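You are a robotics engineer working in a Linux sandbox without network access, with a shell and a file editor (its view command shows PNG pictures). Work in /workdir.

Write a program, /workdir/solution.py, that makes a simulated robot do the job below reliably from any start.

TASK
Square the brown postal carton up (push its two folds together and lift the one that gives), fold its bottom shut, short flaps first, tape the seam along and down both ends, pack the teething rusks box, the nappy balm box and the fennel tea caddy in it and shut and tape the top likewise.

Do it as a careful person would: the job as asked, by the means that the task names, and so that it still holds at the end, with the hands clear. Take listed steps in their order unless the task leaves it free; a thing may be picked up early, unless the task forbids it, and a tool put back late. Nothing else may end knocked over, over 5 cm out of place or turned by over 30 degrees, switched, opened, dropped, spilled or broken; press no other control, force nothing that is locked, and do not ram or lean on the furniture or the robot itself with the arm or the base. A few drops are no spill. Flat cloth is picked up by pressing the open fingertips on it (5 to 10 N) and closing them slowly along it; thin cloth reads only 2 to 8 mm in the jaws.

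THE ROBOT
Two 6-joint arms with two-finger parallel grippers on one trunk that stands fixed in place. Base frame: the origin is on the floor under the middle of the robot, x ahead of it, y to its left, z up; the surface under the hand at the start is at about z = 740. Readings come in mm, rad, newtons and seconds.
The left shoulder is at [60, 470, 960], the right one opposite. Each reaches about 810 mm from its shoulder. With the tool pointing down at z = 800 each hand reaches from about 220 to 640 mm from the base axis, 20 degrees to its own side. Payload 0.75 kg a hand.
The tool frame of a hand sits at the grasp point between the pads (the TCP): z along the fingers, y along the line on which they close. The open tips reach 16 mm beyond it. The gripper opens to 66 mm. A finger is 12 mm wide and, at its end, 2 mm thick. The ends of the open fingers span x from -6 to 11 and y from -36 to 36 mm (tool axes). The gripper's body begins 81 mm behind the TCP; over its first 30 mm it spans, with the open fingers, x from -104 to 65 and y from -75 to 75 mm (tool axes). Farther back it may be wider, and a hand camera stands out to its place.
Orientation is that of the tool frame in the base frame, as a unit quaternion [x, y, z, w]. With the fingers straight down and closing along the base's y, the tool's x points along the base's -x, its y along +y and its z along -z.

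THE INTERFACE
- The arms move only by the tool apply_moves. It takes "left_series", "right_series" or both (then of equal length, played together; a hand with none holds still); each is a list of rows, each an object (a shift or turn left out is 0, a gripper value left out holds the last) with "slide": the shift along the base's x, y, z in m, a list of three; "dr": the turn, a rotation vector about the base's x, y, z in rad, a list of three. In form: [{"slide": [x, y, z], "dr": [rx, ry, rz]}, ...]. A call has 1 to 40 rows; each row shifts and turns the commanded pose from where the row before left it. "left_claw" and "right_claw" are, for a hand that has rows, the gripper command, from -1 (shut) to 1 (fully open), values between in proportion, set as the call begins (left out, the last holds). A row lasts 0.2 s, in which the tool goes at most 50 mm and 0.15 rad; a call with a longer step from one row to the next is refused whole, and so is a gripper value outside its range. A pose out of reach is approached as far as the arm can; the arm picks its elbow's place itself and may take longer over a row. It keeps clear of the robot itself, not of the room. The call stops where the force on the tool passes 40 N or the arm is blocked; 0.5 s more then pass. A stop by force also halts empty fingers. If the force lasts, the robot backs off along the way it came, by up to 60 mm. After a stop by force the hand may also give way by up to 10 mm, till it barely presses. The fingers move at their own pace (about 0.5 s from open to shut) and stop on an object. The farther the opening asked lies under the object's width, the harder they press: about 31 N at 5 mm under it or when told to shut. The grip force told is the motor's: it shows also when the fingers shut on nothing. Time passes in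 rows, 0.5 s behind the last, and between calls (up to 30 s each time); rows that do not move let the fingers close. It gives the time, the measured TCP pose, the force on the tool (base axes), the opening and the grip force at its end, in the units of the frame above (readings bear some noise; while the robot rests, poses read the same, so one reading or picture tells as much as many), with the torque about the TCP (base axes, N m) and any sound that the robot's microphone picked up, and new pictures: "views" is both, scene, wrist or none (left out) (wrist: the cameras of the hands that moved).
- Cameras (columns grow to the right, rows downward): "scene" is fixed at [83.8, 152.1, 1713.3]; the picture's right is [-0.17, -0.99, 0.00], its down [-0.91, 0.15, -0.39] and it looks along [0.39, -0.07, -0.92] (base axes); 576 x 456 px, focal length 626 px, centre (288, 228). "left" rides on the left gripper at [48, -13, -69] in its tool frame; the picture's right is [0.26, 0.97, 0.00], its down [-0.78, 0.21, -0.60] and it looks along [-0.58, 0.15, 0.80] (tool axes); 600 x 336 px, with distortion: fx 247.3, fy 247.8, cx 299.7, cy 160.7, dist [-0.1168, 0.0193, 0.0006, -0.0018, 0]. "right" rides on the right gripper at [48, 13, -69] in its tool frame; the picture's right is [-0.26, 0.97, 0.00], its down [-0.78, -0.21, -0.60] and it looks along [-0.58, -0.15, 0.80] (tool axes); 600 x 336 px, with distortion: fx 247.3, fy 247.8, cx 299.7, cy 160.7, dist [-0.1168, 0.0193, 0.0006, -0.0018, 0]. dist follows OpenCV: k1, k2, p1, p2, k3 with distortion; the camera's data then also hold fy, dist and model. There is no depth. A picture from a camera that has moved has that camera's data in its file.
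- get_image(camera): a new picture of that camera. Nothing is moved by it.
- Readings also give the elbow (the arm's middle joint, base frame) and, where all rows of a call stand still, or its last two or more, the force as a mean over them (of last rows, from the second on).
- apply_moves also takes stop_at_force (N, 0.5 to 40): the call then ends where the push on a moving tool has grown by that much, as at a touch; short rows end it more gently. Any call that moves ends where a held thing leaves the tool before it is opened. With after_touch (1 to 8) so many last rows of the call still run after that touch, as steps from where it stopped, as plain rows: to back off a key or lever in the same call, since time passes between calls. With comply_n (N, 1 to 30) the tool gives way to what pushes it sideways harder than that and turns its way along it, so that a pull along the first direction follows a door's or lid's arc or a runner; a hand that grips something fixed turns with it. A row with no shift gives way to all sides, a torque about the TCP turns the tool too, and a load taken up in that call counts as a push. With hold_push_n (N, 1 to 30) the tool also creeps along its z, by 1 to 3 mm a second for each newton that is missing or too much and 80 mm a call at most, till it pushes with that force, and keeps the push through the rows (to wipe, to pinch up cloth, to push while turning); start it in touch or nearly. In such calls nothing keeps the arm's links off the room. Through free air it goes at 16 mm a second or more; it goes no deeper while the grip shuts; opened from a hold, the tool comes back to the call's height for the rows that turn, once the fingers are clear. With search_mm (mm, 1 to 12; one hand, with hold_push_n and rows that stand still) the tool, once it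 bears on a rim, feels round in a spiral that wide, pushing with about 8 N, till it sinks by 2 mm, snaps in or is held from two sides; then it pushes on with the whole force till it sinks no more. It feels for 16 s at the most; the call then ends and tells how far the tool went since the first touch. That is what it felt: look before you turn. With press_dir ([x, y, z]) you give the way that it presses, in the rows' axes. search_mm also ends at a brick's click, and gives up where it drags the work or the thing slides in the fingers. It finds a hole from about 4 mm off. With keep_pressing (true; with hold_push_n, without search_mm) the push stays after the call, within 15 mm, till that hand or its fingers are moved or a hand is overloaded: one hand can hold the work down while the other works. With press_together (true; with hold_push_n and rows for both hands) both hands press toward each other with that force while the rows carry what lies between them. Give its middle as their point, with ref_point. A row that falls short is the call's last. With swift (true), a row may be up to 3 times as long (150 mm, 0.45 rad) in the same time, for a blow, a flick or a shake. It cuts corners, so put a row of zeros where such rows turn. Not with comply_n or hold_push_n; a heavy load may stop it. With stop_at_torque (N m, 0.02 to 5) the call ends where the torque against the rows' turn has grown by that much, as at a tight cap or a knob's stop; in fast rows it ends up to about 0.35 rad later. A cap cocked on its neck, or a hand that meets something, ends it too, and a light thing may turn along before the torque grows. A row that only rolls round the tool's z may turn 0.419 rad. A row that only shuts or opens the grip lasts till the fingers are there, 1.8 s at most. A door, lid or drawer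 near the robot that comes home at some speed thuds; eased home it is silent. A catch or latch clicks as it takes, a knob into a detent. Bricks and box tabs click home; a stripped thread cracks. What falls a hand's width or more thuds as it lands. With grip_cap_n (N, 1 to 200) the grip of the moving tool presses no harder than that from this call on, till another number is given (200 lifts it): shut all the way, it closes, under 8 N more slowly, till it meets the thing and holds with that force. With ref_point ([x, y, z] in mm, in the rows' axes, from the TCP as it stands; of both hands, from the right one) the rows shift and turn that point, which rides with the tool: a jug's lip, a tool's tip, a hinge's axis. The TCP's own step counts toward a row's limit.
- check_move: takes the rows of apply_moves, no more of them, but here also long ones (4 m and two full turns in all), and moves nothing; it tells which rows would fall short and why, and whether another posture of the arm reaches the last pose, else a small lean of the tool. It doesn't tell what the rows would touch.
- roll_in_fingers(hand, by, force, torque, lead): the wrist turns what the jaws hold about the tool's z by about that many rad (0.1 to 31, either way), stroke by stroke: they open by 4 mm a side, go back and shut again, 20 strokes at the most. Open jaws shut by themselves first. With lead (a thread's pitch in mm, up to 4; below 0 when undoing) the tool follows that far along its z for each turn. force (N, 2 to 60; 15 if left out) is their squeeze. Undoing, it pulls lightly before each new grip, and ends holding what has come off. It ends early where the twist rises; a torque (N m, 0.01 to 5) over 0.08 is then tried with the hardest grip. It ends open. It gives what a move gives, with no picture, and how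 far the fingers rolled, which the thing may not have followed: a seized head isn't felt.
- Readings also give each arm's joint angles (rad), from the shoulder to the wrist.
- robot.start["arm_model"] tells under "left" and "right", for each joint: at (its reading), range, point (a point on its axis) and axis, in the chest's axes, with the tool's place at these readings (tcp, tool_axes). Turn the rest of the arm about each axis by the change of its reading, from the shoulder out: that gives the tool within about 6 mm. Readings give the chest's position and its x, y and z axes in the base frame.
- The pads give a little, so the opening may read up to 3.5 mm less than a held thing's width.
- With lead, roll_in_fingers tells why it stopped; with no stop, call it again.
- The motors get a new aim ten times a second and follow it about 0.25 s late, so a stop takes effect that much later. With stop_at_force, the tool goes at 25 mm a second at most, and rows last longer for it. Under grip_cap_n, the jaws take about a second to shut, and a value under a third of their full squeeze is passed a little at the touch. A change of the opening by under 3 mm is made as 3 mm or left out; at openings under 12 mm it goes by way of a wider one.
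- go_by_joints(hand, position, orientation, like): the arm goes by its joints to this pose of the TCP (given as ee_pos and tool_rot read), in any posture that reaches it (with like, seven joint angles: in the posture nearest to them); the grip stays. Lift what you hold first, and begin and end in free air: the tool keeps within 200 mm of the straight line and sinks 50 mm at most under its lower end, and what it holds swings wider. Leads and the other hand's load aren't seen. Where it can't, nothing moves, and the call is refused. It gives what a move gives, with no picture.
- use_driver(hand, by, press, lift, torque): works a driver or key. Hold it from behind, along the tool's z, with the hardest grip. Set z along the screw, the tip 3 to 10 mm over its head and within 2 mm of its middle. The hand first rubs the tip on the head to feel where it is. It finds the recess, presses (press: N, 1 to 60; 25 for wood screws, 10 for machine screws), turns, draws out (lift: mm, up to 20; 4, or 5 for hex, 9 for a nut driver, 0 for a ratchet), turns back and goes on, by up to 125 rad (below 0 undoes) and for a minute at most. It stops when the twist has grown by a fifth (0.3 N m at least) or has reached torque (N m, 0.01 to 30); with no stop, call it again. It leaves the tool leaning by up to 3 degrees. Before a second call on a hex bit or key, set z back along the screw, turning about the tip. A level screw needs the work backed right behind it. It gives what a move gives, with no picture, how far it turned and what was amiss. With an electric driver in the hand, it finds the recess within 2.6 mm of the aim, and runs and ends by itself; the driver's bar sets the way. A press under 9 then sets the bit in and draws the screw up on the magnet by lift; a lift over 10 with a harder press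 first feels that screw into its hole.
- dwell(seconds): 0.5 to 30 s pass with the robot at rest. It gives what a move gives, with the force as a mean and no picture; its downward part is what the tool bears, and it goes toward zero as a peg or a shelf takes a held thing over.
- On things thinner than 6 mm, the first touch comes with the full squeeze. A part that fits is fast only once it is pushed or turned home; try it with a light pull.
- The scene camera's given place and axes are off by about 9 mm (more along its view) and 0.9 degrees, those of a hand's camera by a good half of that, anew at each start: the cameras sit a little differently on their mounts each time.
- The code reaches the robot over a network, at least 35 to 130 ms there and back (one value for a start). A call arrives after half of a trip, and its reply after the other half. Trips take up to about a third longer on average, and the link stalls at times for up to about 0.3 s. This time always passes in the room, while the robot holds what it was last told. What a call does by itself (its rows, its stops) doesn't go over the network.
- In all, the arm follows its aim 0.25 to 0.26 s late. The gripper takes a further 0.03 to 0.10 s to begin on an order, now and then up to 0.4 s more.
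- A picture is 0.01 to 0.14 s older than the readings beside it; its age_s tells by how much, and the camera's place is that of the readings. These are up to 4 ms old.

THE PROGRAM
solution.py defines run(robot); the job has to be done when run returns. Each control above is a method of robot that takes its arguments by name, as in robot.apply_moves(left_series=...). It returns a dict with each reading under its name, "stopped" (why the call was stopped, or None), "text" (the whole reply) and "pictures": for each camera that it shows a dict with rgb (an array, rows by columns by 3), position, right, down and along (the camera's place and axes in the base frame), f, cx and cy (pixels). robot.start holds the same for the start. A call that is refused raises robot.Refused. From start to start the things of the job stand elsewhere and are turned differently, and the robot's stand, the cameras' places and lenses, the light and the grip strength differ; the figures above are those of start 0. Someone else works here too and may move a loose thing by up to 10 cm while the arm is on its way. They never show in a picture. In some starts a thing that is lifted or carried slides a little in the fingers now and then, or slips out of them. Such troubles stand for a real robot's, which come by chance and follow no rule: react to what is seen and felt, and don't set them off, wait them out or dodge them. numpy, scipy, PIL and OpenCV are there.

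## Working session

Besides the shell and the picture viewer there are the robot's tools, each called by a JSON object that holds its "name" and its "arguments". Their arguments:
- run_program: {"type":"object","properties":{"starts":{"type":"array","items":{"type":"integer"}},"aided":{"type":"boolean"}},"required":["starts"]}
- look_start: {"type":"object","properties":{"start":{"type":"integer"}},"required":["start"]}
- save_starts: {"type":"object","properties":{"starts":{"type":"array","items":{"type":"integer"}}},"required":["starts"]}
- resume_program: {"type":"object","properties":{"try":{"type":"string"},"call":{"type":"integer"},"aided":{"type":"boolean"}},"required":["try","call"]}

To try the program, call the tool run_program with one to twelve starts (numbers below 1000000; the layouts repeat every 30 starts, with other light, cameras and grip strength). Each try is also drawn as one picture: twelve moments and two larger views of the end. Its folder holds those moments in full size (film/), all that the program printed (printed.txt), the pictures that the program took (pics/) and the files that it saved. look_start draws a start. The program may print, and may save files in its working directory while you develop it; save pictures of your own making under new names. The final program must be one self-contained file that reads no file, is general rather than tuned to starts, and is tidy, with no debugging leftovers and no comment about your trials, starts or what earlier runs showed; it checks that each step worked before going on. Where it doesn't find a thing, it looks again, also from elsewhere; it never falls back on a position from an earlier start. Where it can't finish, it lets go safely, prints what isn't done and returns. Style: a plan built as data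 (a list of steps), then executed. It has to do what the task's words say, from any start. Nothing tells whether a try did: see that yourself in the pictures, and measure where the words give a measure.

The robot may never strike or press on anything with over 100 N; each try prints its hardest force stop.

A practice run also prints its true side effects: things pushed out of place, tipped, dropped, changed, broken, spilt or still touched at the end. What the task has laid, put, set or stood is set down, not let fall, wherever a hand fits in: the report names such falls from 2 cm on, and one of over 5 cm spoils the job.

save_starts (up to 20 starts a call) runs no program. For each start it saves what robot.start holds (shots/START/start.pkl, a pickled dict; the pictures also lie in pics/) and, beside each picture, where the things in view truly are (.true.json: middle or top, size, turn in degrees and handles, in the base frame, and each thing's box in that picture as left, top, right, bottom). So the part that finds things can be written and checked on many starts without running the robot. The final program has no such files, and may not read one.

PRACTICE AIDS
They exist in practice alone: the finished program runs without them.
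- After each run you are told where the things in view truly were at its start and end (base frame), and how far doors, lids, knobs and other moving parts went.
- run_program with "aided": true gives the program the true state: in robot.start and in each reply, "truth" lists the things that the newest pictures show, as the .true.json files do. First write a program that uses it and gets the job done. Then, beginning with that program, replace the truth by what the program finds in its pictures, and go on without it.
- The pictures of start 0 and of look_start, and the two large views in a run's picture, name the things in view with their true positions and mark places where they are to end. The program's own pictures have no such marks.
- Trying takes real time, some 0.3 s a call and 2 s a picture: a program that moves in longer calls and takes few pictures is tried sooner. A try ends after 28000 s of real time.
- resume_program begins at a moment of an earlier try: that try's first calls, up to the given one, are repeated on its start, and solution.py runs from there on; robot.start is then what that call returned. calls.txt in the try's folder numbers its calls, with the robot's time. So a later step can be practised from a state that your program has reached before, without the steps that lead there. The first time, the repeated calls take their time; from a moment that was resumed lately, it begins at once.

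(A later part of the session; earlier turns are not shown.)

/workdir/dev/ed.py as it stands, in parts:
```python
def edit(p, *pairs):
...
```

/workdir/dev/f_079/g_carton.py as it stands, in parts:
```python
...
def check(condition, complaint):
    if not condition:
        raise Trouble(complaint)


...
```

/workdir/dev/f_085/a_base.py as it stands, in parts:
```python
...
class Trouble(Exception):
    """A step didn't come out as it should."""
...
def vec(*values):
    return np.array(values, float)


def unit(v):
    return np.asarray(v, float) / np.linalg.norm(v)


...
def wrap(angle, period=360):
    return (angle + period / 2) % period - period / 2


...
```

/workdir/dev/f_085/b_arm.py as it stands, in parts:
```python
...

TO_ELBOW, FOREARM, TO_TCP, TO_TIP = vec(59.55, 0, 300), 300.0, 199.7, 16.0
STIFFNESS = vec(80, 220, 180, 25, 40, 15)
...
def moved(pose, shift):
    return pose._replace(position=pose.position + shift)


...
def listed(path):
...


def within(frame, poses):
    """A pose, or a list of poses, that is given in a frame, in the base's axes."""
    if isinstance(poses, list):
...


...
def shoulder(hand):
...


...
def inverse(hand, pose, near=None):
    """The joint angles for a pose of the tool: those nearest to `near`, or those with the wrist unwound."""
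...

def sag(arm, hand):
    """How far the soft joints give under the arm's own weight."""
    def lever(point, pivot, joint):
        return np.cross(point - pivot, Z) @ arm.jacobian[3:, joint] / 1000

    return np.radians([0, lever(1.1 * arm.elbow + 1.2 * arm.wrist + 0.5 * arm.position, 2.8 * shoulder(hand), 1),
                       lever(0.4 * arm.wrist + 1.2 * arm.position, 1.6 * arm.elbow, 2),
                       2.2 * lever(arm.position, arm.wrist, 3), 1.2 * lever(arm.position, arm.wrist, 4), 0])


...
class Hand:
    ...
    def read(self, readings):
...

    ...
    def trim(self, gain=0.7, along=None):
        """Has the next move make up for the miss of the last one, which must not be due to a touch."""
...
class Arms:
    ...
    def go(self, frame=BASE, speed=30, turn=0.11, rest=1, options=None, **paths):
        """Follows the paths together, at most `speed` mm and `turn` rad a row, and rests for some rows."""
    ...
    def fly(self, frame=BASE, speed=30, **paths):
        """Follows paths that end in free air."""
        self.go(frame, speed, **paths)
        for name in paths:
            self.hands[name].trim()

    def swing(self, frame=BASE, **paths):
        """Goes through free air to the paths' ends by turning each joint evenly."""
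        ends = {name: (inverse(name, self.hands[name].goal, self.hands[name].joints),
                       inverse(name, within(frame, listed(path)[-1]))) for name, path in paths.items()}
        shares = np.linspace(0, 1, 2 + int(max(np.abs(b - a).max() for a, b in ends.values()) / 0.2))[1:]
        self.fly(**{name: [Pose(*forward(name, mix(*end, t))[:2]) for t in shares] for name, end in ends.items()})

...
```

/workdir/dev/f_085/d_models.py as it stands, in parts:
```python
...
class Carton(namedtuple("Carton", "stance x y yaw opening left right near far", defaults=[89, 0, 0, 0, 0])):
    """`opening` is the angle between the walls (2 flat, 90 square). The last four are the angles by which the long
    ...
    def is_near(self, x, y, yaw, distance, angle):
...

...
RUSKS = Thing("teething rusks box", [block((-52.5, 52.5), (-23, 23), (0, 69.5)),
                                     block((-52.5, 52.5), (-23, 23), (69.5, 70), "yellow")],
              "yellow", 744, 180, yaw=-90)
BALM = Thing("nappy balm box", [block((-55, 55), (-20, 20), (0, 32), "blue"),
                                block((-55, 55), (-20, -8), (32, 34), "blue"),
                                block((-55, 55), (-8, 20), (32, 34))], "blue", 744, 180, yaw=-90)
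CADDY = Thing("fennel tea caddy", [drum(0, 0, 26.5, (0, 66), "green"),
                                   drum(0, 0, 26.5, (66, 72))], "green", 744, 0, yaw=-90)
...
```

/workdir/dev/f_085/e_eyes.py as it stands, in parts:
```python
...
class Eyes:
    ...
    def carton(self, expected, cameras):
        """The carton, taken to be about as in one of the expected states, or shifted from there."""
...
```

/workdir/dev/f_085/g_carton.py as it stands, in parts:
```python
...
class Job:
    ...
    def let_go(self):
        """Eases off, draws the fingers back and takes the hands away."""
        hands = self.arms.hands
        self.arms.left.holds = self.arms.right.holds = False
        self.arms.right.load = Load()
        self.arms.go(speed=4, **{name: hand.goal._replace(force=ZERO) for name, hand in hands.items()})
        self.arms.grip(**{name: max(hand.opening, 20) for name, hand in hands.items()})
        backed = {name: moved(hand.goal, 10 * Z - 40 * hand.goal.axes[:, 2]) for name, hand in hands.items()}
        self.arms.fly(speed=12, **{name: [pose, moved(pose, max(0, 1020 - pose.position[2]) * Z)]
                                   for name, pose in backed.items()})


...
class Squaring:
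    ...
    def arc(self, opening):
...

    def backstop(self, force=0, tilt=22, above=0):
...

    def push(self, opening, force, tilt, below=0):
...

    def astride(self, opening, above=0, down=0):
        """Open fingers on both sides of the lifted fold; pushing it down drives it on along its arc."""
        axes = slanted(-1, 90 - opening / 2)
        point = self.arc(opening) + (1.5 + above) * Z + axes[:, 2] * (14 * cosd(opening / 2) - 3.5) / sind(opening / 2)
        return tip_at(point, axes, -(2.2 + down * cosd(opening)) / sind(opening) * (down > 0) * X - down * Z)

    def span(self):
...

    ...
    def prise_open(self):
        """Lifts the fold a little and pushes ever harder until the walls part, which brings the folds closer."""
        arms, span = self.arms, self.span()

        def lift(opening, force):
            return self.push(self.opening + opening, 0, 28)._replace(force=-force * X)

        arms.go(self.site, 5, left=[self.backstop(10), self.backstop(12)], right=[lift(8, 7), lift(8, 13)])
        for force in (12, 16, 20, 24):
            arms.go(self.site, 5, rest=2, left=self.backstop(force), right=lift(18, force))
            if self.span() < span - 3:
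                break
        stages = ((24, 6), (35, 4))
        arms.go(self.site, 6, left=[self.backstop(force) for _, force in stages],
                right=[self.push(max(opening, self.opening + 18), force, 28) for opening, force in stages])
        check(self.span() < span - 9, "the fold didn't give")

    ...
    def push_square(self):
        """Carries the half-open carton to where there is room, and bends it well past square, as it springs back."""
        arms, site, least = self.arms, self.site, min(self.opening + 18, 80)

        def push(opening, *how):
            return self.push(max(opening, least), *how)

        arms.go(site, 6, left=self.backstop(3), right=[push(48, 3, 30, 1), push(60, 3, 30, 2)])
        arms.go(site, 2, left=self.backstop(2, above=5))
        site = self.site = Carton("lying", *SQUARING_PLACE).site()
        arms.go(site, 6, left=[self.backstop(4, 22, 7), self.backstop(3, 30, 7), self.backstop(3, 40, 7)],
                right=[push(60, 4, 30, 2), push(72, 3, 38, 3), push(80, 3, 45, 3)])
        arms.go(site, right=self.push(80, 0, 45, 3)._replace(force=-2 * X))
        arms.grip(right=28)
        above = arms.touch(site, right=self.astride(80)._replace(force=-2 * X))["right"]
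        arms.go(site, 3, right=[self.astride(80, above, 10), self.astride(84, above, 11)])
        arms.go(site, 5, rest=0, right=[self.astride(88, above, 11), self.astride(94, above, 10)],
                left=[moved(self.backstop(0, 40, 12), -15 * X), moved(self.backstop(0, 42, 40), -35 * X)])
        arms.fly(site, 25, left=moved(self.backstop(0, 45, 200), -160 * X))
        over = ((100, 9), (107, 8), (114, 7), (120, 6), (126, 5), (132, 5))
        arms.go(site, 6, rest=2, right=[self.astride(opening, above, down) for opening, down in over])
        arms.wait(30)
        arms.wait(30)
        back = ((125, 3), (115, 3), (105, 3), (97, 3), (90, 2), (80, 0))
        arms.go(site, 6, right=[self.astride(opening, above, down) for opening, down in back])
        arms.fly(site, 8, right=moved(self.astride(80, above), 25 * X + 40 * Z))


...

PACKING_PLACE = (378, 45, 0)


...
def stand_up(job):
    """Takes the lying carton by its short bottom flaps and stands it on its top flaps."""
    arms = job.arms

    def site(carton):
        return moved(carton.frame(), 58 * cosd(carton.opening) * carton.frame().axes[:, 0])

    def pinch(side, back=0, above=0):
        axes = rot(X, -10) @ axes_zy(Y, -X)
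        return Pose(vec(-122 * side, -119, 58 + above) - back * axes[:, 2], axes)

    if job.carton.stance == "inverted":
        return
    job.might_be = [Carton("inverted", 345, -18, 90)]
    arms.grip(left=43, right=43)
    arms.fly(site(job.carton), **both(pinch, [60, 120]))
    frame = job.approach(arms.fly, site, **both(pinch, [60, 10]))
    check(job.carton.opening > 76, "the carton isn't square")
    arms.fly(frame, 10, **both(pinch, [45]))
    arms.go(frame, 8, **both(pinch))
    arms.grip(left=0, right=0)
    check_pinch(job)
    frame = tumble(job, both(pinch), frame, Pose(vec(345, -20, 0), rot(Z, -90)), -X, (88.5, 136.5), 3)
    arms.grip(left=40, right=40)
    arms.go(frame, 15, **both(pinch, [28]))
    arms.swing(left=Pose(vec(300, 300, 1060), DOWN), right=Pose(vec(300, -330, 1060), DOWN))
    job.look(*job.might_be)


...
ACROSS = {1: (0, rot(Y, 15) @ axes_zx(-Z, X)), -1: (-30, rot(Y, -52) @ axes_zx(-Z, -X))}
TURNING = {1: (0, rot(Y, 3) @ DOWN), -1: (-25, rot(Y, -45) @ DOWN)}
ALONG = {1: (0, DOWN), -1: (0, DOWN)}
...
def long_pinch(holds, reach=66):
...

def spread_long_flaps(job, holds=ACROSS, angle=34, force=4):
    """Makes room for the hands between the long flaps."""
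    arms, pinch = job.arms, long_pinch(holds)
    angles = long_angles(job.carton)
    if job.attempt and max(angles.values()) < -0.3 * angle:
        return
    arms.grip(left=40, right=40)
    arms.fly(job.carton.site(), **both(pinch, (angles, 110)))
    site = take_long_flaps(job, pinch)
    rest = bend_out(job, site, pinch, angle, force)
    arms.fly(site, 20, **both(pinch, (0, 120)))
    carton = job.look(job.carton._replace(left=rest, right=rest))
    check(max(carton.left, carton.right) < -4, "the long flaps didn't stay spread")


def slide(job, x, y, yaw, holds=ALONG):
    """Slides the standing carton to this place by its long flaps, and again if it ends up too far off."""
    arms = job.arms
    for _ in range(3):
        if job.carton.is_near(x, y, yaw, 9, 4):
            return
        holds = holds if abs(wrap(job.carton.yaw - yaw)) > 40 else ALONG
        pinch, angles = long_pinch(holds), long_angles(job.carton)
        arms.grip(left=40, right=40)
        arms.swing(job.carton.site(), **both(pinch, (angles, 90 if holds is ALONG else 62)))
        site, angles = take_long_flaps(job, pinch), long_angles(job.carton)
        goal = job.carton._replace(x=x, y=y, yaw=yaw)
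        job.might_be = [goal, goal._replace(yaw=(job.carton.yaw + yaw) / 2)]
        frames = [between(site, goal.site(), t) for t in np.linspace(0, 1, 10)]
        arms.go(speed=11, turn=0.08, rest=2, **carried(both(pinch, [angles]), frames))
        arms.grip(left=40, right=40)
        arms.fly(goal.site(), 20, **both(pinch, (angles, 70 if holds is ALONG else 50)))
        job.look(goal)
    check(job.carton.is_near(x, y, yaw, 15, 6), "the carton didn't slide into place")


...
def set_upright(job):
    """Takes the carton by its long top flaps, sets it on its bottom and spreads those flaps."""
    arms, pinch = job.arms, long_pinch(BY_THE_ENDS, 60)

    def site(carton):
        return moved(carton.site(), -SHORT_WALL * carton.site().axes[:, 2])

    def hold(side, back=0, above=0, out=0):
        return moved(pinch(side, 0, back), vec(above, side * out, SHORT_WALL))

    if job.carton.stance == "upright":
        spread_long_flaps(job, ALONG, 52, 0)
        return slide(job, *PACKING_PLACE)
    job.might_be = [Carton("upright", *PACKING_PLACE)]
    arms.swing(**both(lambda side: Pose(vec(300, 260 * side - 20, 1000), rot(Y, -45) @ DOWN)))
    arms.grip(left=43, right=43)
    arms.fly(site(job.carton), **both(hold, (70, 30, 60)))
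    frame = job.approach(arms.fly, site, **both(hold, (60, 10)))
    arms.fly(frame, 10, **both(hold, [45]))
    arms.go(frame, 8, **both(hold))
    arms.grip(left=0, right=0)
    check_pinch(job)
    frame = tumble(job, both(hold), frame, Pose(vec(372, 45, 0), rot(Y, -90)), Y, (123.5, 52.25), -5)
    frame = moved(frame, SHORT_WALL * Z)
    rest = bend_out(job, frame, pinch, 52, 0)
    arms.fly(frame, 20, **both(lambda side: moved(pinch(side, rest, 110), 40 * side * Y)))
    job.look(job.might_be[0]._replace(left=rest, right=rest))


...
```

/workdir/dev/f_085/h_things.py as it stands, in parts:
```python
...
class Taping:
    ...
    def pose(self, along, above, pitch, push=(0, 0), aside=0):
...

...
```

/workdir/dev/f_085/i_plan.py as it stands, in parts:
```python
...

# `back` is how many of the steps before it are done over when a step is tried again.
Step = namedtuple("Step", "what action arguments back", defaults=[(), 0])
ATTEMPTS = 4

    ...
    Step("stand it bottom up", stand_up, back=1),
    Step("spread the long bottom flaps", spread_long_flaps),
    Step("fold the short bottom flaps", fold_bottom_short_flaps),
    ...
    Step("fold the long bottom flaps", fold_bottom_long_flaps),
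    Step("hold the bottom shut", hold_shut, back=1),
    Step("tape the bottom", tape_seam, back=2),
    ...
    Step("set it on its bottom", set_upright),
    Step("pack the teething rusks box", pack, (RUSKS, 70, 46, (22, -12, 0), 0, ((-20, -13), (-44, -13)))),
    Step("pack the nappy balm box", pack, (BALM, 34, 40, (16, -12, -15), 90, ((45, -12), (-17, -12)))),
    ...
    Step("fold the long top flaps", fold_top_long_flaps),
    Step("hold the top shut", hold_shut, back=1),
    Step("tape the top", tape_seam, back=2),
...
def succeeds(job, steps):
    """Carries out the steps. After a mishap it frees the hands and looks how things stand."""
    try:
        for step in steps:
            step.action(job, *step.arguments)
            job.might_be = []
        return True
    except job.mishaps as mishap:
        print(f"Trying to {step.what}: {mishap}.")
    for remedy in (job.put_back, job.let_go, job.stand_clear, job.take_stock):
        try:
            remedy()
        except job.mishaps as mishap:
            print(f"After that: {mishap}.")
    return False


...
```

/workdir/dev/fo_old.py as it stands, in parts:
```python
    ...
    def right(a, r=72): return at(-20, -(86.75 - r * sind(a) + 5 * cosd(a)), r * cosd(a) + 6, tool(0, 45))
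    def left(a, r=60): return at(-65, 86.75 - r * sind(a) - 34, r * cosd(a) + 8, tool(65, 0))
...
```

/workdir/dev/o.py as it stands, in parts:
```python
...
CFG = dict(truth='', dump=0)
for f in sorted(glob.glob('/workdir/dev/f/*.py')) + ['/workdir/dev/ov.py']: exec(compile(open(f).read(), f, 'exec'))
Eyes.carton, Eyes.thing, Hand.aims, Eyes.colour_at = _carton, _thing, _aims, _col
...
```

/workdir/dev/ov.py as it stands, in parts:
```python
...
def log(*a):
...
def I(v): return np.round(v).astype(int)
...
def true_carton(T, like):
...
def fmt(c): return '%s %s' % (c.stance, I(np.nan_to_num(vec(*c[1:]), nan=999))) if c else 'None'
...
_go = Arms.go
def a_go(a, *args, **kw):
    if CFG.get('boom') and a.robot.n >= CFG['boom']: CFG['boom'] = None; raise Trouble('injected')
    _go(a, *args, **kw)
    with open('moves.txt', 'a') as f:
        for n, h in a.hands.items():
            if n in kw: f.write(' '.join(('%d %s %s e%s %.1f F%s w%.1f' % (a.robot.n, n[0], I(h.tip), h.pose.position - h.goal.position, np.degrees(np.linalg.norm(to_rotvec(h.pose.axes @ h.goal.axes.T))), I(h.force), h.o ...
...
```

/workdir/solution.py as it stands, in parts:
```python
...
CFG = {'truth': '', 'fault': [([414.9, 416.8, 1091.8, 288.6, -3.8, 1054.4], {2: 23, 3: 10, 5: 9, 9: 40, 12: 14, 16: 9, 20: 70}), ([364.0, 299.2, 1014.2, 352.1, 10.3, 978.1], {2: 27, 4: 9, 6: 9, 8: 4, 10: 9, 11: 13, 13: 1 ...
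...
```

View /workdir/runs/086_start32/film.png

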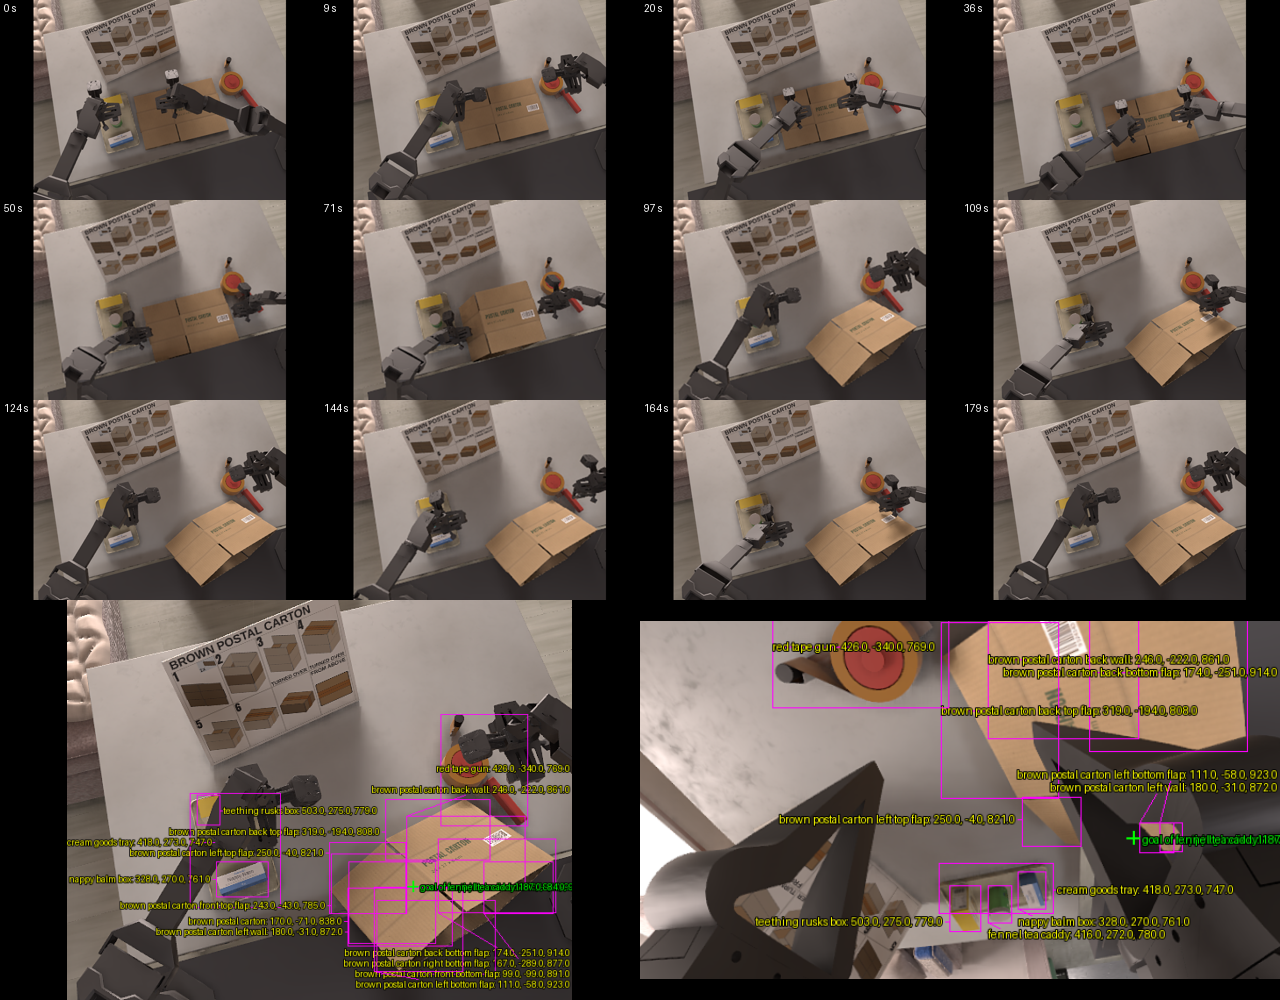

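```bash
cd /workdir; ls runs/086_start34/film; sed -n '95,120p' runs/086_start34/calls.txt | cut -c1-100; for d in runs/08[3456]_start*; do echo -n "$(basename $d) "; awk '/ r / && $0 ~ /w2[789]\.[0-9]$/ && !s {s=1; print prev; next} / r /{prev=$0}' $d/moves.txt | head -1; done
```

```text
00_0s.png
01_13s.png
02_33s.png
03_53s.png
04_83s.png
05_109s.png
06_140s.png
07_175s.png
08_208s.png
09_264s.png
10_310s.png
11_361s.png
95 147.0 s apply_moves
96 149.4 s apply_moves
97 151.9 s apply_moves
98 154.1 s apply_moves
99 155.7 s apply_moves
100 157.3 s apply_moves
101 158.8 s apply_moves
102 164.9 s apply_moves
103 165.9 s apply_moves
104 167.5 s apply_moves
105 168.6 s apply_moves
106 169.6 s apply_moves
107 170.6 s apply_moves
108 171.5 s apply_moves
109 172.5 s apply_moves
110 173.5 s apply_moves
111 174.4 s apply_moves
112 175.4 s apply_moves
113 176.4 s apply_moves
114 177.3 s apply_moves
115 178.3 s apply_moves
116 179.4 s apply_moves
117 181.0 s apply_moves
118 186.6 s apply_moves
119 189.4 s apply_moves
120 190.8 s apply_moves
083_start39 56 r [397 -194 914] e[2.2 1.3 4.2] 1.1 F[0 -2 0] w0.0
083_start40 60 r [397 -193 914] e[2. 1.8 4.6] 1.0 F[4 0 2] w0.0
083_start41 56 r [396 -194 915] e[1.1 2.3 5.7] 1.0 F[-2 -1 2] w0.0
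083_start44 55 r [397 -195 914] e[1.7 2.1 4.7] 1.0 F[1 -1 1] w0.0
083_start45 56 r [396 -193 913] e[1.4 1.2 4.1] 0.6 F[6 0 0] w0.0
083_start46 55 r [398 -196 914] e[2.8 0.2 4.4] 1.1 F[1 -3 2] w0.0
084_start40 61 r [396 -194 914] e[1.1 0.9 4.7] 0.8 F[3 0 1] w0.0
084_start46 55 r [398 -194 913] e[3.3 0.1 4. ] 1.2 F[1 -4 2] w0.0
084_start47 55 r [397 -196 915] e[1.9 -0.8 4.9] 0.9 F[-3 -3 2] w0.0
084_start48 59 r [398 -194 913] e[3.3 -0.1 4.4] 0.6 F[1 -2 1] w0.0
085_start60 085_start65 086_start31 89 r [396 -193 913] e[1.2 0.8 5.1] 0.8 F[-2 -3 0] w0.0
086_start32 086_start33 101 r [398 -193 914] e[2.8 -0.8 4.6] 0.9 F[1 -2 0] w0.0
086_start34 56 r [398 -194 915] e[2.9 1.2 5.2] 0.8 F[-1 -1 1] w0.0awk: fatal: cannot open file `runs/085_start60/moves.txt' for reading: No such file or directory
awk: fatal: cannot open file `runs/085_start65/moves.txt' for reading: No such file or directory
```

```bash
cd /workdir; python3 -c "
import cv2
a=cv2.imread('runs/086_start34/film/07_175s.png'); print(a.shape)
cv2.imwrite('pics/a.png', cv2.resize(a,None,fx=1.5,fy=1.5))"
```

```text
(400, 640, 3)
```

View /workdir/pics/a.png

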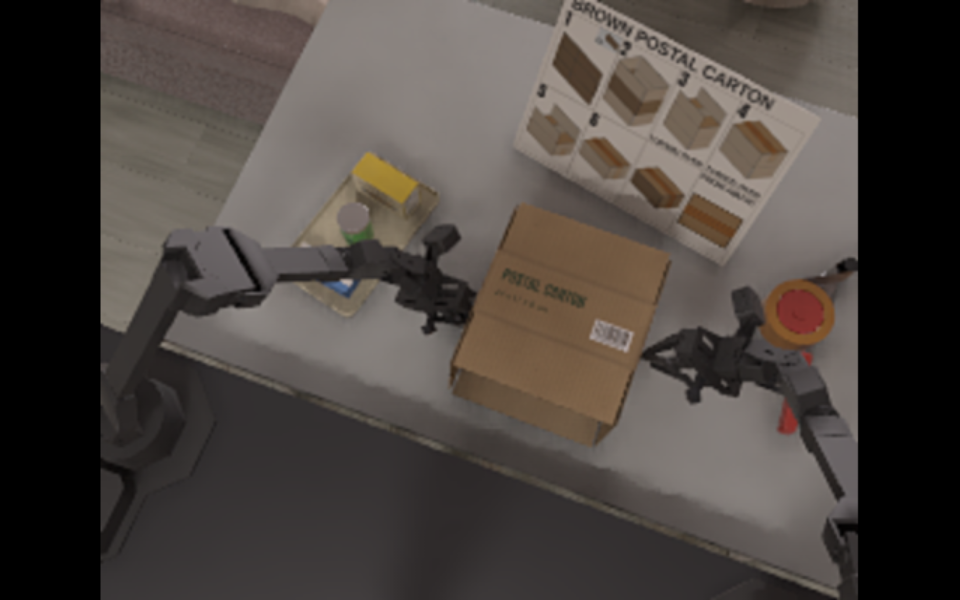

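```bash
cd /workdir; cat dev/ed.py; python3 - <<'E'
exec(open('dev/ed.py').read())
edit('dev/f/b_arm.py',
'''def sag(arm, hand):''',
'''def in_reach(hand, pose, leeway=25):
    """The pose, drawn toward the shoulder by up to `leeway` where the arm is too short for it."""
    to_wrist = pose.position - TO_TCP * pose.axes[:, 2] - shoulder(hand)
    return moved(pose, -np.clip(np.linalg.norm(to_wrist) - REACH, 0, leeway) * unit(to_wrist))


def sag(arm, hand):''',
'''TO_ELBOW, FOREARM, TO_TCP, TO_TIP = vec(59.55, 0, 300), 300.0, 199.7, 16.0''',
'''TO_ELBOW, FOREARM, TO_TCP, TO_TIP, REACH = vec(59.55, 0, 300), 300.0, 199.7, 16.0, 600.0''',
'''        """Follows paths that end in free air."""
        self.go(frame, speed, **paths)
''',
'''        """Follows paths that end in free air."""
        paths = {name: [in_reach(name, pose) for pose in within(frame, listed(path))] for name, path in paths.items()}
        self.go(speed=speed, **paths)
''',
'''inverse(name, within(frame, listed(path)[-1]))) for name, path in paths.items()}''',
'''inverse(name, in_reach(name, within(frame, listed(path)[-1])))) for name, path in paths.items()}''')
edit('dev/f/g_carton.py',
'''        self.arms.fly(speed=12, **{name: [pose, moved(pose, max(0, 1020 - pose.position[2]) * Z)]
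''',
'''        self.arms.fly(speed=12, **{name: [pose, in_reach(name, moved(pose, max(0, 1020 - pose.position[2]) * Z), 200)]
''',
'''self.arc(opening) + (1.5 + above) * Z''', '''self.arc(opening) + (6 + above) * Z''',
'''        arms.go(self.site, 5, left=[self.backstop(10), self.backstop(12)], right=[lift(8, 7), lift(8, 13)])
        for force in (12, 16, 20, 24):
            arms.go(self.site, 5, rest=2, left=self.backstop(force), right=lift(18, force))
            if self.span() < span - 3:
                break
''',
'''        if self.opening < 12:
            arms.go(self.site, 5, left=[self.backstop(10), self.backstop(12)], right=[lift(8, 7), lift(8, 13)])
            for force in (12, 16, 20, 24):
                arms.go(self.site, 5, rest=2, left=self.backstop(force), right=lift(18, force))
                if self.span() < span - 3:
                    break
''',
'''        arms.go(site, right=self.push(80, 0, 45, 3)._replace(force=-2 * X))
''',
'''        arms.right.trim(1, Z)
        arms.go(site, right=self.push(80, 0, 45, -1.5)._replace(force=-2 * X))
''',
'''PACKING_PLACE = (378, 45, 0)
''', '''INVERTED_PLACE, PACKING_PLACE = (345, -18, 90), (378, 45, 0)
''',
'''Carton("inverted", 345, -18, 90)''', '''Carton("inverted", *INVERTED_PLACE)''',
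'''def spread_long_flaps(job, holds=ACROSS, angle=34, force=4):
    """Makes room for the hands between the long flaps."""
    arms, pinch = job.arms, long_pinch(holds)
''',
'''def spread_long_flaps(job, holds=ACROSS, angle=34, force=4):
    """Makes room for the hands between the long flaps."""
    arms, pinch = job.arms, long_pinch(holds)
''',
'''def slide(job, x, y, yaw, holds=ALONG):
    """Slides the standing carton to this place by its long flaps, and again if it ends up too far off."""
    arms = job.arms
    for _ in range(3):
        if job.carton.is_near(x, y, yaw, 9, 4):
            return
        holds = holds if abs(wrap(job.carton.yaw - yaw)) > 40 else ALONG
''',
'''def slide(job, x, y, yaw, slack=1):
    """Slides the standing carton to this place by its long flaps, and again if it ends up too far off."""
    arms = job.arms
    for _ in range(3):
        if job.carton.is_near(x, y, yaw, 9 * slack, 4 * slack):
            return
        holds = ALONG if job.carton.yaw < 50 else TURNING if yaw < 50 else ACROSS
''',
'''    check(job.carton.is_near(x, y, yaw, 15, 6), "the carton didn't slide into place")''',
'''    check(job.carton.is_near(x, y, yaw, 15 * slack, 6 * slack), "the carton didn't slide into place")''',
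'''        spread_long_flaps(job, ALONG, 52, 0)
        return slide(job, *PACKING_PLACE)
''', '''        return spread_long_flaps(job, ALONG, 52, 0)
''')
E
grep -n "slide\|PLACE" dev/f/i_plan.py
```

```text
def edit(p, *pairs):
    p='/workdir/dev/f/'+p if '/' not in p else p; s=open(p).read()
    for a,b in zip(pairs[::2],pairs[1::2]):
        if isinstance(a,tuple):
            i=s.index(a[0]); j=s.index(a[1],i) if a[1] else len(s); s=s[:i]+b+s[j:]
        else:
            assert s.count(a)==1,(p,a,s.count(a)); s=s.replace(a,b)
    open(p,'w').write(s)
14:    Step("turn the seam toward the gun", slide, (385, -70, 11, TURNING)),
23:    Step("turn the carton for its short flaps", slide, (358, -55, -25)),
25:    Step("turn the seam toward the gun", slide, (385, -70, 13)),
```

```bash
cd /workdir; python3 - <<'E'
exec(open('dev/ed.py').read())
edit('dev/f/i_plan.py',
'''# `back` is how many of the steps before it are done over when a step is tried again.
Step = namedtuple("Step", "what action arguments back", defaults=[(), 0])
''',
'''# `back` is how many of the steps before it are done over when a step is tried again, and `place` is where both hands
# reach the standing carton for it.
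Step = namedtuple("Step", "what action arguments back place", defaults=[(), 0, None])
''',
('''    Step("spread the long bottom flaps"''', '''    Step("hold the bottom shut"'''),
'''    Step("spread the long bottom flaps", spread_long_flaps, place=INVERTED_PLACE),
    Step("fold the short bottom flaps", fold_bottom_short_flaps, place=INVERTED_PLACE),
    Step("turn the seam toward the gun", slide, BOTTOM_TAPING_PLACE),
    Step("fold the long bottom flaps", fold_bottom_long_flaps, place=BOTTOM_TAPING_PLACE),
''',
('''    Step("pack the teething rusks box"''', '''    Step("hold the top shut"'''),
'''    Step("pack the teething rusks box", pack, (RUSKS, 70, 46, (22, -12, 0), 0, ((-20, -13), (-44, -13))),
         place=PACKING_PLACE),
    Step("pack the nappy balm box", pack, (BALM, 34, 40, (16, -12, -15), 90, ((45, -12), (-17, -12))),
         place=PACKING_PLACE),
    Step("pack the fennel tea caddy", pack, (CADDY, 72, 53, (22, 10, 0), 0, ((-12, 45), (-12, 45))),
         place=PACKING_PLACE),
    Step("turn the carton for its short flaps", slide, SHUTTING_PLACE),
    Step("fold the short top flaps", fold_top_short_flaps, place=SHUTTING_PLACE),
    Step("turn the seam toward the gun", slide, TOP_TAPING_PLACE),
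    Step("fold the long top flaps", fold_top_long_flaps, place=TOP_TAPING_PLACE),
''',
'''        for step in steps:
            step.action''',
'''        for step in steps:
            if step.place and max(job.carton.left, job.carton.right) < 25:
                slide(job, *step.place, slack=3)
            step.action''')
edit('dev/f/g_carton.py',
'''INVERTED_PLACE, PACKING_PLACE = (345, -18, 90), (378, 45, 0)
''', '''INVERTED_PLACE, BOTTOM_TAPING_PLACE = (345, -18, 90), (385, -70, 11)
PACKING_PLACE, SHUTTING_PLACE, TOP_TAPING_PLACE = (378, 45, 0), (358, -55, -25), (385, -70, 13)
''')
edit('dev/ov.py',
'''    _go(a, *args, **kw)
''', '''    _go(a, *args, **kw)
    if CFG.get('snap') and CFG.get('boomed', 0) > 0:
        CFG['boomed'] -= 1; a.robot.get_image(camera='scene'); log(a.robot.n, 'snap', fmt(true_carton(a.robot.T, Carton('lying', 0, 0, 0))), I(a.left.tip), I(a.right.tip))
''',
'''CFG['boom'] = None; raise Trouble('injected')''', '''CFG['boom'] = None; CFG['boomed'] = 8; raise Trouble('injected')''')
E
dev/B until=6 snap=1 fault=31@3:10/32@2:27/34@2:38/33@2:24,4:9,5:9,6:9
```

```text
(no output)
```

{"name": "run_program", "arguments": {"starts": [31,32,33,34], "aided": true}}

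```text
start 31: the program ran to its end; ended at 321 s after 153 calls; force stops 0; side effects: none; picture: runs/087_start31/film.png
truly, at the start (base frame, mm): teething rusks box middle [516.0, 367.0, 779.0], turned -68.0 degrees; brown postal carton inside top [337.0, 2.0, 828.0], turned -86.0 degrees; nappy balm box middle [354.0, 302.0, 761.0], turned -64.0 degrees; fennel tea caddy middle [436.0, 334.0, 780.0], turned -68.0 degrees; brown postal carton left bottom flap middle [289.0, 34.0, 749.0], turned to 0.0 degrees (shut 90.0, open 0.0); brown postal carton front bottom flap middle [288.0, -1.0, 742.0], turned to 0.0 degrees (shut 90.0, open 0.0); brown postal carton left wall middle [379.0, 40.0, 749.0], turned to 2.0 degrees (shut 90.0, open 0.0); brown postal carton back bottom flap middle [300.0, -171.0, 752.0], turned to 0.0 degrees (shut 90.0, open 0.0); brown postal carton back wall middle [393.0, -164.0, 752.0], turned to 178.0 degrees (shut 90.0, open 0.0); brown postal carton left top flap middle [468.0, 47.0, 749.0], turned to 0.0 degrees (shut 90.0, open 0.0); cream goods tray middle [437.0, 335.0, 747.0], turned -68.0 degrees; brown postal carton front top flap middle [475.0, 12.0, 742.0], turned to 0.0 degrees (shut 90.0, open 0.0); brown postal carton back top flap middle [487.0, -157.0, 752.0], turned to 0.0 degrees (shut 90.0, open 0.0)
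truly, at the end (base frame, mm): brown postal carton middle [373.0, 19.0, 876.0], turned -169.0 degrees; teething rusks box middle [516.0, 367.0, 779.0], turned -68.0 degrees; brown postal carton inside top [389.0, -66.0, 921.0], turned -169.0 degrees; nappy balm box middle [354.0, 302.0, 761.0], turned -64.0 degrees; fennel tea caddy middle [436.0, 334.0, 780.0], turned -68.0 degrees; brown postal carton front bottom flap middle [371.0, 28.0, 969.0], turned to -12.8 degrees (shut 90.0, open 0.0); brown postal carton back bottom flap middle [400.0, -163.0, 969.0], turned to -13.4 degrees (shut 90.0, open 0.0); brown postal carton right bottom flap middle [308.0, -83.0, 919.0], turned to 95.8 degrees (shut 90.0, open 0.0); brown postal carton back wall middle [399.0, -153.0, 876.0], turned to 92.3 degrees (shut 90.0, open 0.0); brown postal carton left bottom flap middle [463.0, -51.0, 919.0], turned to 96.0 degrees (shut 90.0, open 0.0); brown postal carton right wall middle [266.0, -90.0, 876.0], turned to 87.7 degrees (shut 90.0, open 0.0); brown postal carton left wall middle [505.0, -45.0, 876.0], turned to 87.7 degrees (shut 90.0, open 0.0); brown postal carton back top flap middle [399.0, -153.0, 783.0], turned to 0.2 degrees (shut 90.0, open 0.0); brown postal carton front top flap middle [373.0, 19.0, 783.0], turned to -0.4 degrees (shut 90.0, open 0.0); brown postal carton left top flap middle [505.0, -45.0, 787.0], turned to 0.0 degrees (shut 90.0, open 0.0); red tape gun middle [466.0, -395.0, 769.0], turned 27.0 degrees
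truly, parts that move: brown postal carton left bottom flap turns from 90 (shut) to 0 (open) degrees: 0 at the start, 0 to 157.5 on the way, 96 at the end; brown postal carton front bottom flap turns from 90 (shut) to 0 (open) degrees: 0 at the start, -31.9 to 0.1 on the way, -12.8 at the end; brown postal carton left wall turns from 90 (shut) to 0 (open) degrees: 2 at the start, 2 to 131.2 on the way, 87.7 at the end; brown postal carton back bottom flap turns from 90 (shut) to 0 (open) degrees: 0 at the start, -33.1 to 0 on the way, -13.4 at the end; brown postal carton back wall turns from 90 (shut) to 0 (open) degrees: 178 at the start, 48.8 to 178 on the way, 92.3 at the end; brown postal carton left top flap turns from 90 (shut) to 0 (open) degrees: 0 at the start, 0 to 0 on the way, 0 at the end; brown postal carton front top flap turns from 90 (shut) to 0 (open) degrees: 0 at the start, -0.5 to 2.1 on the way, -0.4 at the end; brown postal carton back top flap turns from 90 (shut) to 0 (open) degrees: 0 at the start, -0.6 to 0.3 on the way, 0.2 at the end
Trying to stand it bottom up: injected.

start 32: the program ran to its end; ended at 191 s after 122 calls; force stops 3, the hardest at 50 N; side effects: none; picture: runs/087_start32/film.png
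truly, at the start (base frame, mm): brown postal carton middle [388.0, 53.0, 742.0], turned -91.0 degrees; teething rusks box middle [503.0, 275.0, 779.0], turned -88.0 degrees; brown postal carton inside top [343.0, 53.0, 828.0], turned -91.0 degrees; nappy balm box middle [328.0, 270.0, 761.0], turned -84.0 degrees; fennel tea caddy middle [416.0, 272.0, 780.0], turned -88.0 degrees; brown postal carton left wall middle [389.0, 88.0, 749.0], turned to 2.0 degrees (shut 90.0, open 0.0); brown postal carton front bottom flap middle [294.0, 54.0, 742.0], turned to 0.0 degrees (shut 90.0, open 0.0); brown postal carton left bottom flap middle [299.0, 89.0, 749.0], turned to 0.0 degrees (shut 90.0, open 0.0); brown postal carton back wall middle [385.0, -117.0, 752.0], turned to 178.0 degrees (shut 90.0, open 0.0); brown postal carton back bottom flap middle [291.0, -116.0, 752.0], turned to 0.0 degrees (shut 90.0, open 0.0); brown postal carton left top flap middle [478.0, 86.0, 749.0], turned to 0.0 degrees (shut 90.0, open 0.0); brown postal carton front top flap middle [482.0, 51.0, 742.0], turned to 0.0 degrees (shut 90.0, open 0.0); cream goods tray middle [418.0, 273.0, 747.0], turned -88.0 degrees; brown postal carton back top flap middle [479.0, -119.0, 752.0], turned to 0.0 degrees (shut 90.0, open 0.0); red tape gun middle [427.0, -332.0, 769.0], turned 17.0 degrees; postal carton leaflet middle [767.0, 99.0, 873.0], turned -78.0 degrees
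truly, at the end (base frame, mm): brown postal carton middle [408.0, -29.0, 742.0], turned -82.0 degrees; teething rusks box middle [503.0, 275.0, 779.0], turned -88.0 degrees; brown postal carton inside top [363.0, -35.0, 828.0], turned -82.0 degrees; nappy balm box middle [328.0, 270.0, 761.0], turned -84.0 degrees; fennel tea caddy middle [416.0, 272.0, 780.0], turned -88.0 degrees; brown postal carton back bottom flap middle [336.0, -194.0, 818.0], turned to 0.1 degrees (shut 90.0, open 0.0); brown postal carton back wall middle [429.0, -181.0, 818.0], turned to 154.6 degrees (shut 90.0, open 0.0); brown postal carton right bottom flap middle [346.0, -237.0, 778.0], turned to 0.1 degrees (shut 90.0, open 0.0); brown postal carton right wall middle [435.0, -225.0, 778.0], turned to 25.4 degrees (shut 90.0, open 0.0); brown postal carton back top flap middle [522.0, -168.0, 818.0], turned to 0.0 degrees (shut 90.0, open 0.0); red tape gun middle [462.0, -338.0, 769.0], turned 18.0 degrees; brown postal carton left wall middle [402.0, 15.0, 782.0], turned to 25.4 degrees (shut 90.0, open 0.0); cream goods tray middle [418.0, 273.0, 747.0], turned -88.0 degrees; brown postal carton right top flap middle [524.0, -212.0, 778.0], turned to 0.1 degrees (shut 90.0, open 0.0); brown postal carton left bottom flap middle [312.0, 2.0, 782.0], turned to 0.0 degrees (shut 90.0, open 0.0); brown postal carton left top flap middle [491.0, 27.0, 782.0], turned to 0.0 degrees (shut 90.0, open 0.0)
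truly, parts that move: brown postal carton left wall turns from 90 (shut) to 0 (open) degrees: 2 at the start, 2 to 86.3 on the way, 25.4 at the end; brown postal carton front bottom flap turns from 90 (shut) to 0 (open) degrees: 0 at the start, 0 to 1 on the way, 1 at the end; brown postal carton left bottom flap turns from 90 (shut) to 0 (open) degrees: 0 at the start, 0 to 0 on the way, 0 at the end; brown postal carton back wall turns from 90 (shut) to 0 (open) degrees: 178 at the start, 93.7 to 178 on the way, 154.6 at the end; brown postal carton back bottom flap turns from 90 (shut) to 0 (open) degrees: 0 at the start, 0 to 0.1 on the way, 0.1 at the end; brown postal carton left top flap turns from 90 (shut) to 0 (open) degrees: 0 at the start, 0 to 0 on the way, 0 at the end; brown postal carton front top flap turns from 90 (shut) to 0 (open) degrees: 0 at the start, 0 to 0.7 on the way, 0.7 at the end; brown postal carton back top flap turns from 90 (shut) to 0 (open) degrees: 0 at the start, 0 to 0 on the way, 0 at the end
Trying to square the carton up: injected.
Trying to square the carton up: stopped in row 9 (right hand): the force on the tool passed its limit at 46 N (the readings are from after the stop); the commanded pose is now the measured one.
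Trying to square the carton up: stopped in row 9 (right hand): the force on the tool passed its limit at 44 N (the readings are from after the stop); the commanded pose is now the measured one.
Trying to square the carton up: stopped in row 9 (right hand): the force on the tool passed its limit at 50 N (the readings are from after the stop); the commanded pose is now the measured one.
Not done: square the carton up; stand it bottom up; spread the long bottom flaps; fold the short bottom flaps; turn the seam toward the gun; fold the long bottom flaps; hold the bottom shut; tape the bottom; tip the carton over; set it on its bottom; pack the teething rusks box; pack the nappy balm box; pack the fennel tea caddy; turn the carton for its short flaps; fold the short top flaps; turn the seam toward the gun; fold the long top flaps; hold the top shut; tape the top; take the hands away

start 33: the program ran to its end; ended at 566 s after 301 calls; force stops 1, the hardest at 42 N; side effects: parcel is still touched; picture: runs/087_start33/film.png
truly, at the start (base frame, mm): brown postal carton middle [441.0, 16.0, 742.0], turned -91.0 degrees; teething rusks box middle [494.0, 307.0, 779.0], turned -87.0 degrees; brown postal carton inside top [397.0, 17.0, 828.0], turned -91.0 degrees; nappy balm box middle [319.0, 299.0, 761.0], turned -83.0 degrees; fennel tea caddy middle [407.0, 303.0, 780.0], turned -87.0 degrees; brown postal carton front bottom flap middle [348.0, 17.0, 742.0], turned to 0.0 degrees (shut 90.0, open 0.0); brown postal carton left bottom flap middle [352.0, 53.0, 749.0], turned to 0.0 degrees (shut 90.0, open 0.0); brown postal carton back bottom flap middle [345.0, -152.0, 752.0], turned to 0.0 degrees (shut 90.0, open 0.0); brown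 postal carton left wall middle [442.0, 51.0, 749.0], turned to 2.0 degrees (shut 90.0, open 0.0); brown postal carton back wall middle [439.0, -154.0, 752.0], turned to 178.0 degrees (shut 90.0, open 0.0); cream goods tray middle [409.0, 303.0, 747.0], turned -87.0 degrees; brown postal carton left top flap middle [532.0, 50.0, 749.0], turned to 0.0 degrees (shut 90.0, open 0.0); brown postal carton front top flap middle [535.0, 15.0, 742.0], turned to 0.0 degrees (shut 90.0, open 0.0); brown postal carton back top flap middle [533.0, -155.0, 752.0], turned to 0.0 degrees (shut 90.0, open 0.0); red tape gun middle [459.0, -416.0, 769.0], turned 31.0 degrees
truly, at the end (base frame, mm): brown postal carton middle [274.0, -47.0, 883.0], turned -35.0 degrees; teething rusks box middle [494.0, 307.0, 779.0], turned -87.0 degrees; brown postal carton inside top [325.0, 26.0, 924.0], turned -35.0 degrees; nappy balm box middle [319.0, 299.0, 761.0], turned -83.0 degrees; fennel tea caddy middle [407.0, 303.0, 780.0], turned -87.0 degrees; brown postal carton left bottom flap middle [258.0, 58.0, 970.0], turned to 1.2 degrees (shut 90.0, open 0.0); brown postal carton back bottom flap middle [443.0, 30.0, 968.0], turned to -14.4 degrees (shut 90.0, open 0.0); brown postal carton right bottom flap middle [455.0, -81.0, 970.0], turned to 1.8 degrees (shut 90.0, open 0.0); brown postal carton left wall middle [255.0, 55.0, 880.0], turned to 56.0 degrees (shut 90.0, open 0.0); brown postal carton back wall middle [434.0, 17.0, 876.0], turned to 124.0 degrees (shut 90.0, open 0.0); brown postal carton front bottom flap middle [272.0, -50.0, 977.0], turned to -9.8 degrees (shut 90.0, open 0.0); brown postal carton right wall middle [453.0, -85.0, 880.0], turned to 56.0 degrees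 (shut 90.0, open 0.0); brown postal carton left top flap middle [252.0, 53.0, 790.0], turned to -1.2 degrees (shut 90.0, open 0.0); red tape gun middle [456.0, -412.0, 769.0], turned 25.0 degrees; brown postal carton back top flap middle [432.0, 14.0, 783.0], turned to -0.4 degrees (shut 90.0, open 0.0); cream goods tray middle [409.0, 303.0, 747.0], turned -87.0 degrees
truly, parts that move: brown postal carton front bottom flap turns from 90 (shut) to 0 (open) degrees: 0 at the start, -30.4 to 2.7 on the way, -9.8 at the end; brown postal carton left bottom flap turns from 90 (shut) to 0 (open) degrees: 0 at the start, -1.6 to 4.2 on the way, 1.2 at the end; brown postal carton back bottom flap turns from 90 (shut) to 0 (open) degrees: 0 at the start, -32.4 to 0.7 on the way, -14.4 at the end; brown postal carton left wall turns from 90 (shut) to 0 (open) degrees: 2 at the start, 2 to 135 on the way, 56 at the end; brown postal carton back wall turns from 90 (shut) to 0 (open) degrees: 178 at the start, 45 to 178 on the way, 124 at the end; brown postal carton left top flap turns from 90 (shut) to 0 (open) degrees: 0 at the start, -1.4 to 0.2 on the way, -1.2 at the end; brown postal carton front top flap turns from 90 (shut) to 0 (open) degrees: 0 at the start, 0 to 1.6 on the way, 1 at the end; brown postal carton back top flap turns from 90 (shut) to 0 (open) degrees: 0 at the start, -2.9 to 1.1 on the way, -0.4 at the end
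Trying to square the carton up: injected.
Trying to square the carton up: the fingers met nothing.
Trying to spread the long bottom flaps: injected.
Trying to fold the short bottom flaps: injected.
Trying to fold the short bottom flaps: stopped in row 37 (right hand): the force on the tool passed its limit at 42 N (the readings are from after the stop); the commanded pose is now the measured one.
After that: the carton isn't to be seen as expected.
Trying to fold the short bottom flaps: the carton isn't to be seen as expected.
After that: the carton isn't to be seen as expected.
Trying to fold the short bottom flaps: the carton isn't to be seen as expected.
After that: the carton isn't to be seen as expected.
Not done: fold the short bottom flaps; turn the seam toward the gun; fold the long bottom flaps; hold the bottom shut; tape the bottom; tip the carton over; set it on its bottom; pack the teething rusks box; pack the nappy balm box; pack the fennel tea caddy; turn the carton for its short flaps; fold the short top flaps; turn the seam toward the gun; fold the long top flaps; hold the top shut; tape the top; take the hands away

start 34: the program ran to its end; ended at 302 s after 142 calls; force stops 0; side effects: none; picture: runs/087_start34/film.png
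truly, at the start (base frame, mm): brown postal carton middle [378.0, 7.0, 742.0], turned -82.0 degrees; teething rusks box middle [567.0, 294.0, 779.0], turned -104.0 degrees; brown postal carton inside top [334.0, 1.0, 828.0], turned -82.0 degrees; nappy balm box middle [397.0, 336.0, 761.0], turned -100.0 degrees; fennel tea caddy middle [483.0, 315.0, 780.0], turned -104.0 degrees; brown postal carton front bottom flap middle [285.0, -6.0, 742.0], turned to 0.0 degrees (shut 90.0, open 0.0); brown postal carton left wall middle [373.0, 42.0, 749.0], turned to 2.0 degrees (shut 90.0, open 0.0); brown postal carton back wall middle [403.0, -161.0, 752.0], turned to 178.0 degrees (shut 90.0, open 0.0); brown postal carton left bottom flap middle [284.0, 29.0, 749.0], turned to 0.0 degrees (shut 90.0, open 0.0); brown postal carton back bottom flap middle [310.0, -174.0, 752.0], turned to 0.0 degrees (shut 90.0, open 0.0); brown postal carton front top flap middle [471.0, 21.0, 742.0], turned to 0.0 degrees (shut 90.0, open 0.0); brown postal carton left top flap middle [462.0, 55.0, 749.0], turned to 0.0 degrees (shut 90.0, open 0.0); brown postal carton back top flap middle [496.0, -147.0, 752.0], turned to 0.0 degrees (shut 90.0, open 0.0); cream goods tray middle [485.0, 314.0, 747.0], turned -104.0 degrees
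truly, at the end (base frame, mm): brown postal carton middle [373.0, 11.0, 876.0], turned -170.0 degrees; teething rusks box middle [567.0, 294.0, 779.0], turned -104.0 degrees; brown postal carton inside top [388.0, -75.0, 921.0], turned -170.0 degrees; nappy balm box middle [397.0, 336.0, 761.0], turned -100.0 degrees; fennel tea caddy middle [483.0, 315.0, 780.0], turned -104.0 degrees; brown postal carton front bottom flap middle [371.0, 20.0, 969.0], turned to -13.0 degrees (shut 90.0, open 0.0); brown postal carton back bottom flap middle [399.0, -171.0, 969.0], turned to -13.0 degrees (shut 90.0, open 0.0); brown postal carton right bottom flap middle [307.0, -91.0, 918.0], turned to 96.4 degrees (shut 90.0, open 0.0); brown postal carton back wall middle [397.0, -161.0, 876.0], turned to 92.3 degrees (shut 90.0, open 0.0); brown postal carton left bottom flap middle [462.0, -60.0, 918.0], turned to 96.6 degrees (shut 90.0, open 0.0); brown postal carton right wall middle [265.0, -97.0, 876.0], turned to 87.7 degrees (shut 90.0, open 0.0); brown postal carton left wall middle [505.0, -54.0, 876.0], turned to 87.7 degrees (shut 90.0, open 0.0); brown postal carton back top flap middle [397.0, -161.0, 783.0], turned to 0.0 degrees (shut 90.0, open 0.0); brown postal carton front top flap middle [373.0, 11.0, 783.0], turned to -0.6 degrees (shut 90.0, open 0.0); brown postal carton right top flap middle [265.0, -97.0, 787.0], turned to -0.0 degrees (shut 90.0, open 0.0); brown postal carton left top flap middle [505.0, -54.0, 787.0], turned to 0.0 degrees (shut 90.0, open 0.0)
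truly, parts that move: brown postal carton front bottom flap turns from 90 (shut) to 0 (open) degrees: 0 at the start, -32.9 to 0.8 on the way, -13 at the end; brown postal carton left wall turns from 90 (shut) to 0 (open) degrees: 2 at the start, 2 to 131.6 on the way, 87.7 at the end; brown postal carton back wall turns from 90 (shut) to 0 (open) degrees: 178 at the start, 48.4 to 178 on the way, 92.3 at the end; brown postal carton left bottom flap turns from 90 (shut) to 0 (open) degrees: 0 at the start, -1.4 to 158.6 on the way, 96.6 at the end; brown postal carton back bottom flap turns from 90 (shut) to 0 (open) degrees: 0 at the start, -31.2 to 0.8 on the way, -13 at the end; brown postal carton front top flap turns from 90 (shut) to 0 (open) degrees: 0 at the start, -1.2 to 2.2 on the way, -0.6 at the end; brown postal carton left top flap turns from 90 (shut) to 0 (open) degrees: 0 at the start, 0 to 0 on the way, 0 at the end; brown postal carton back top flap turns from 90 (shut) to 0 (open) degrees: 0 at the start, -0.8 to 1.9 on the way, 0 at the end
Trying to square the carton up: injected.
```

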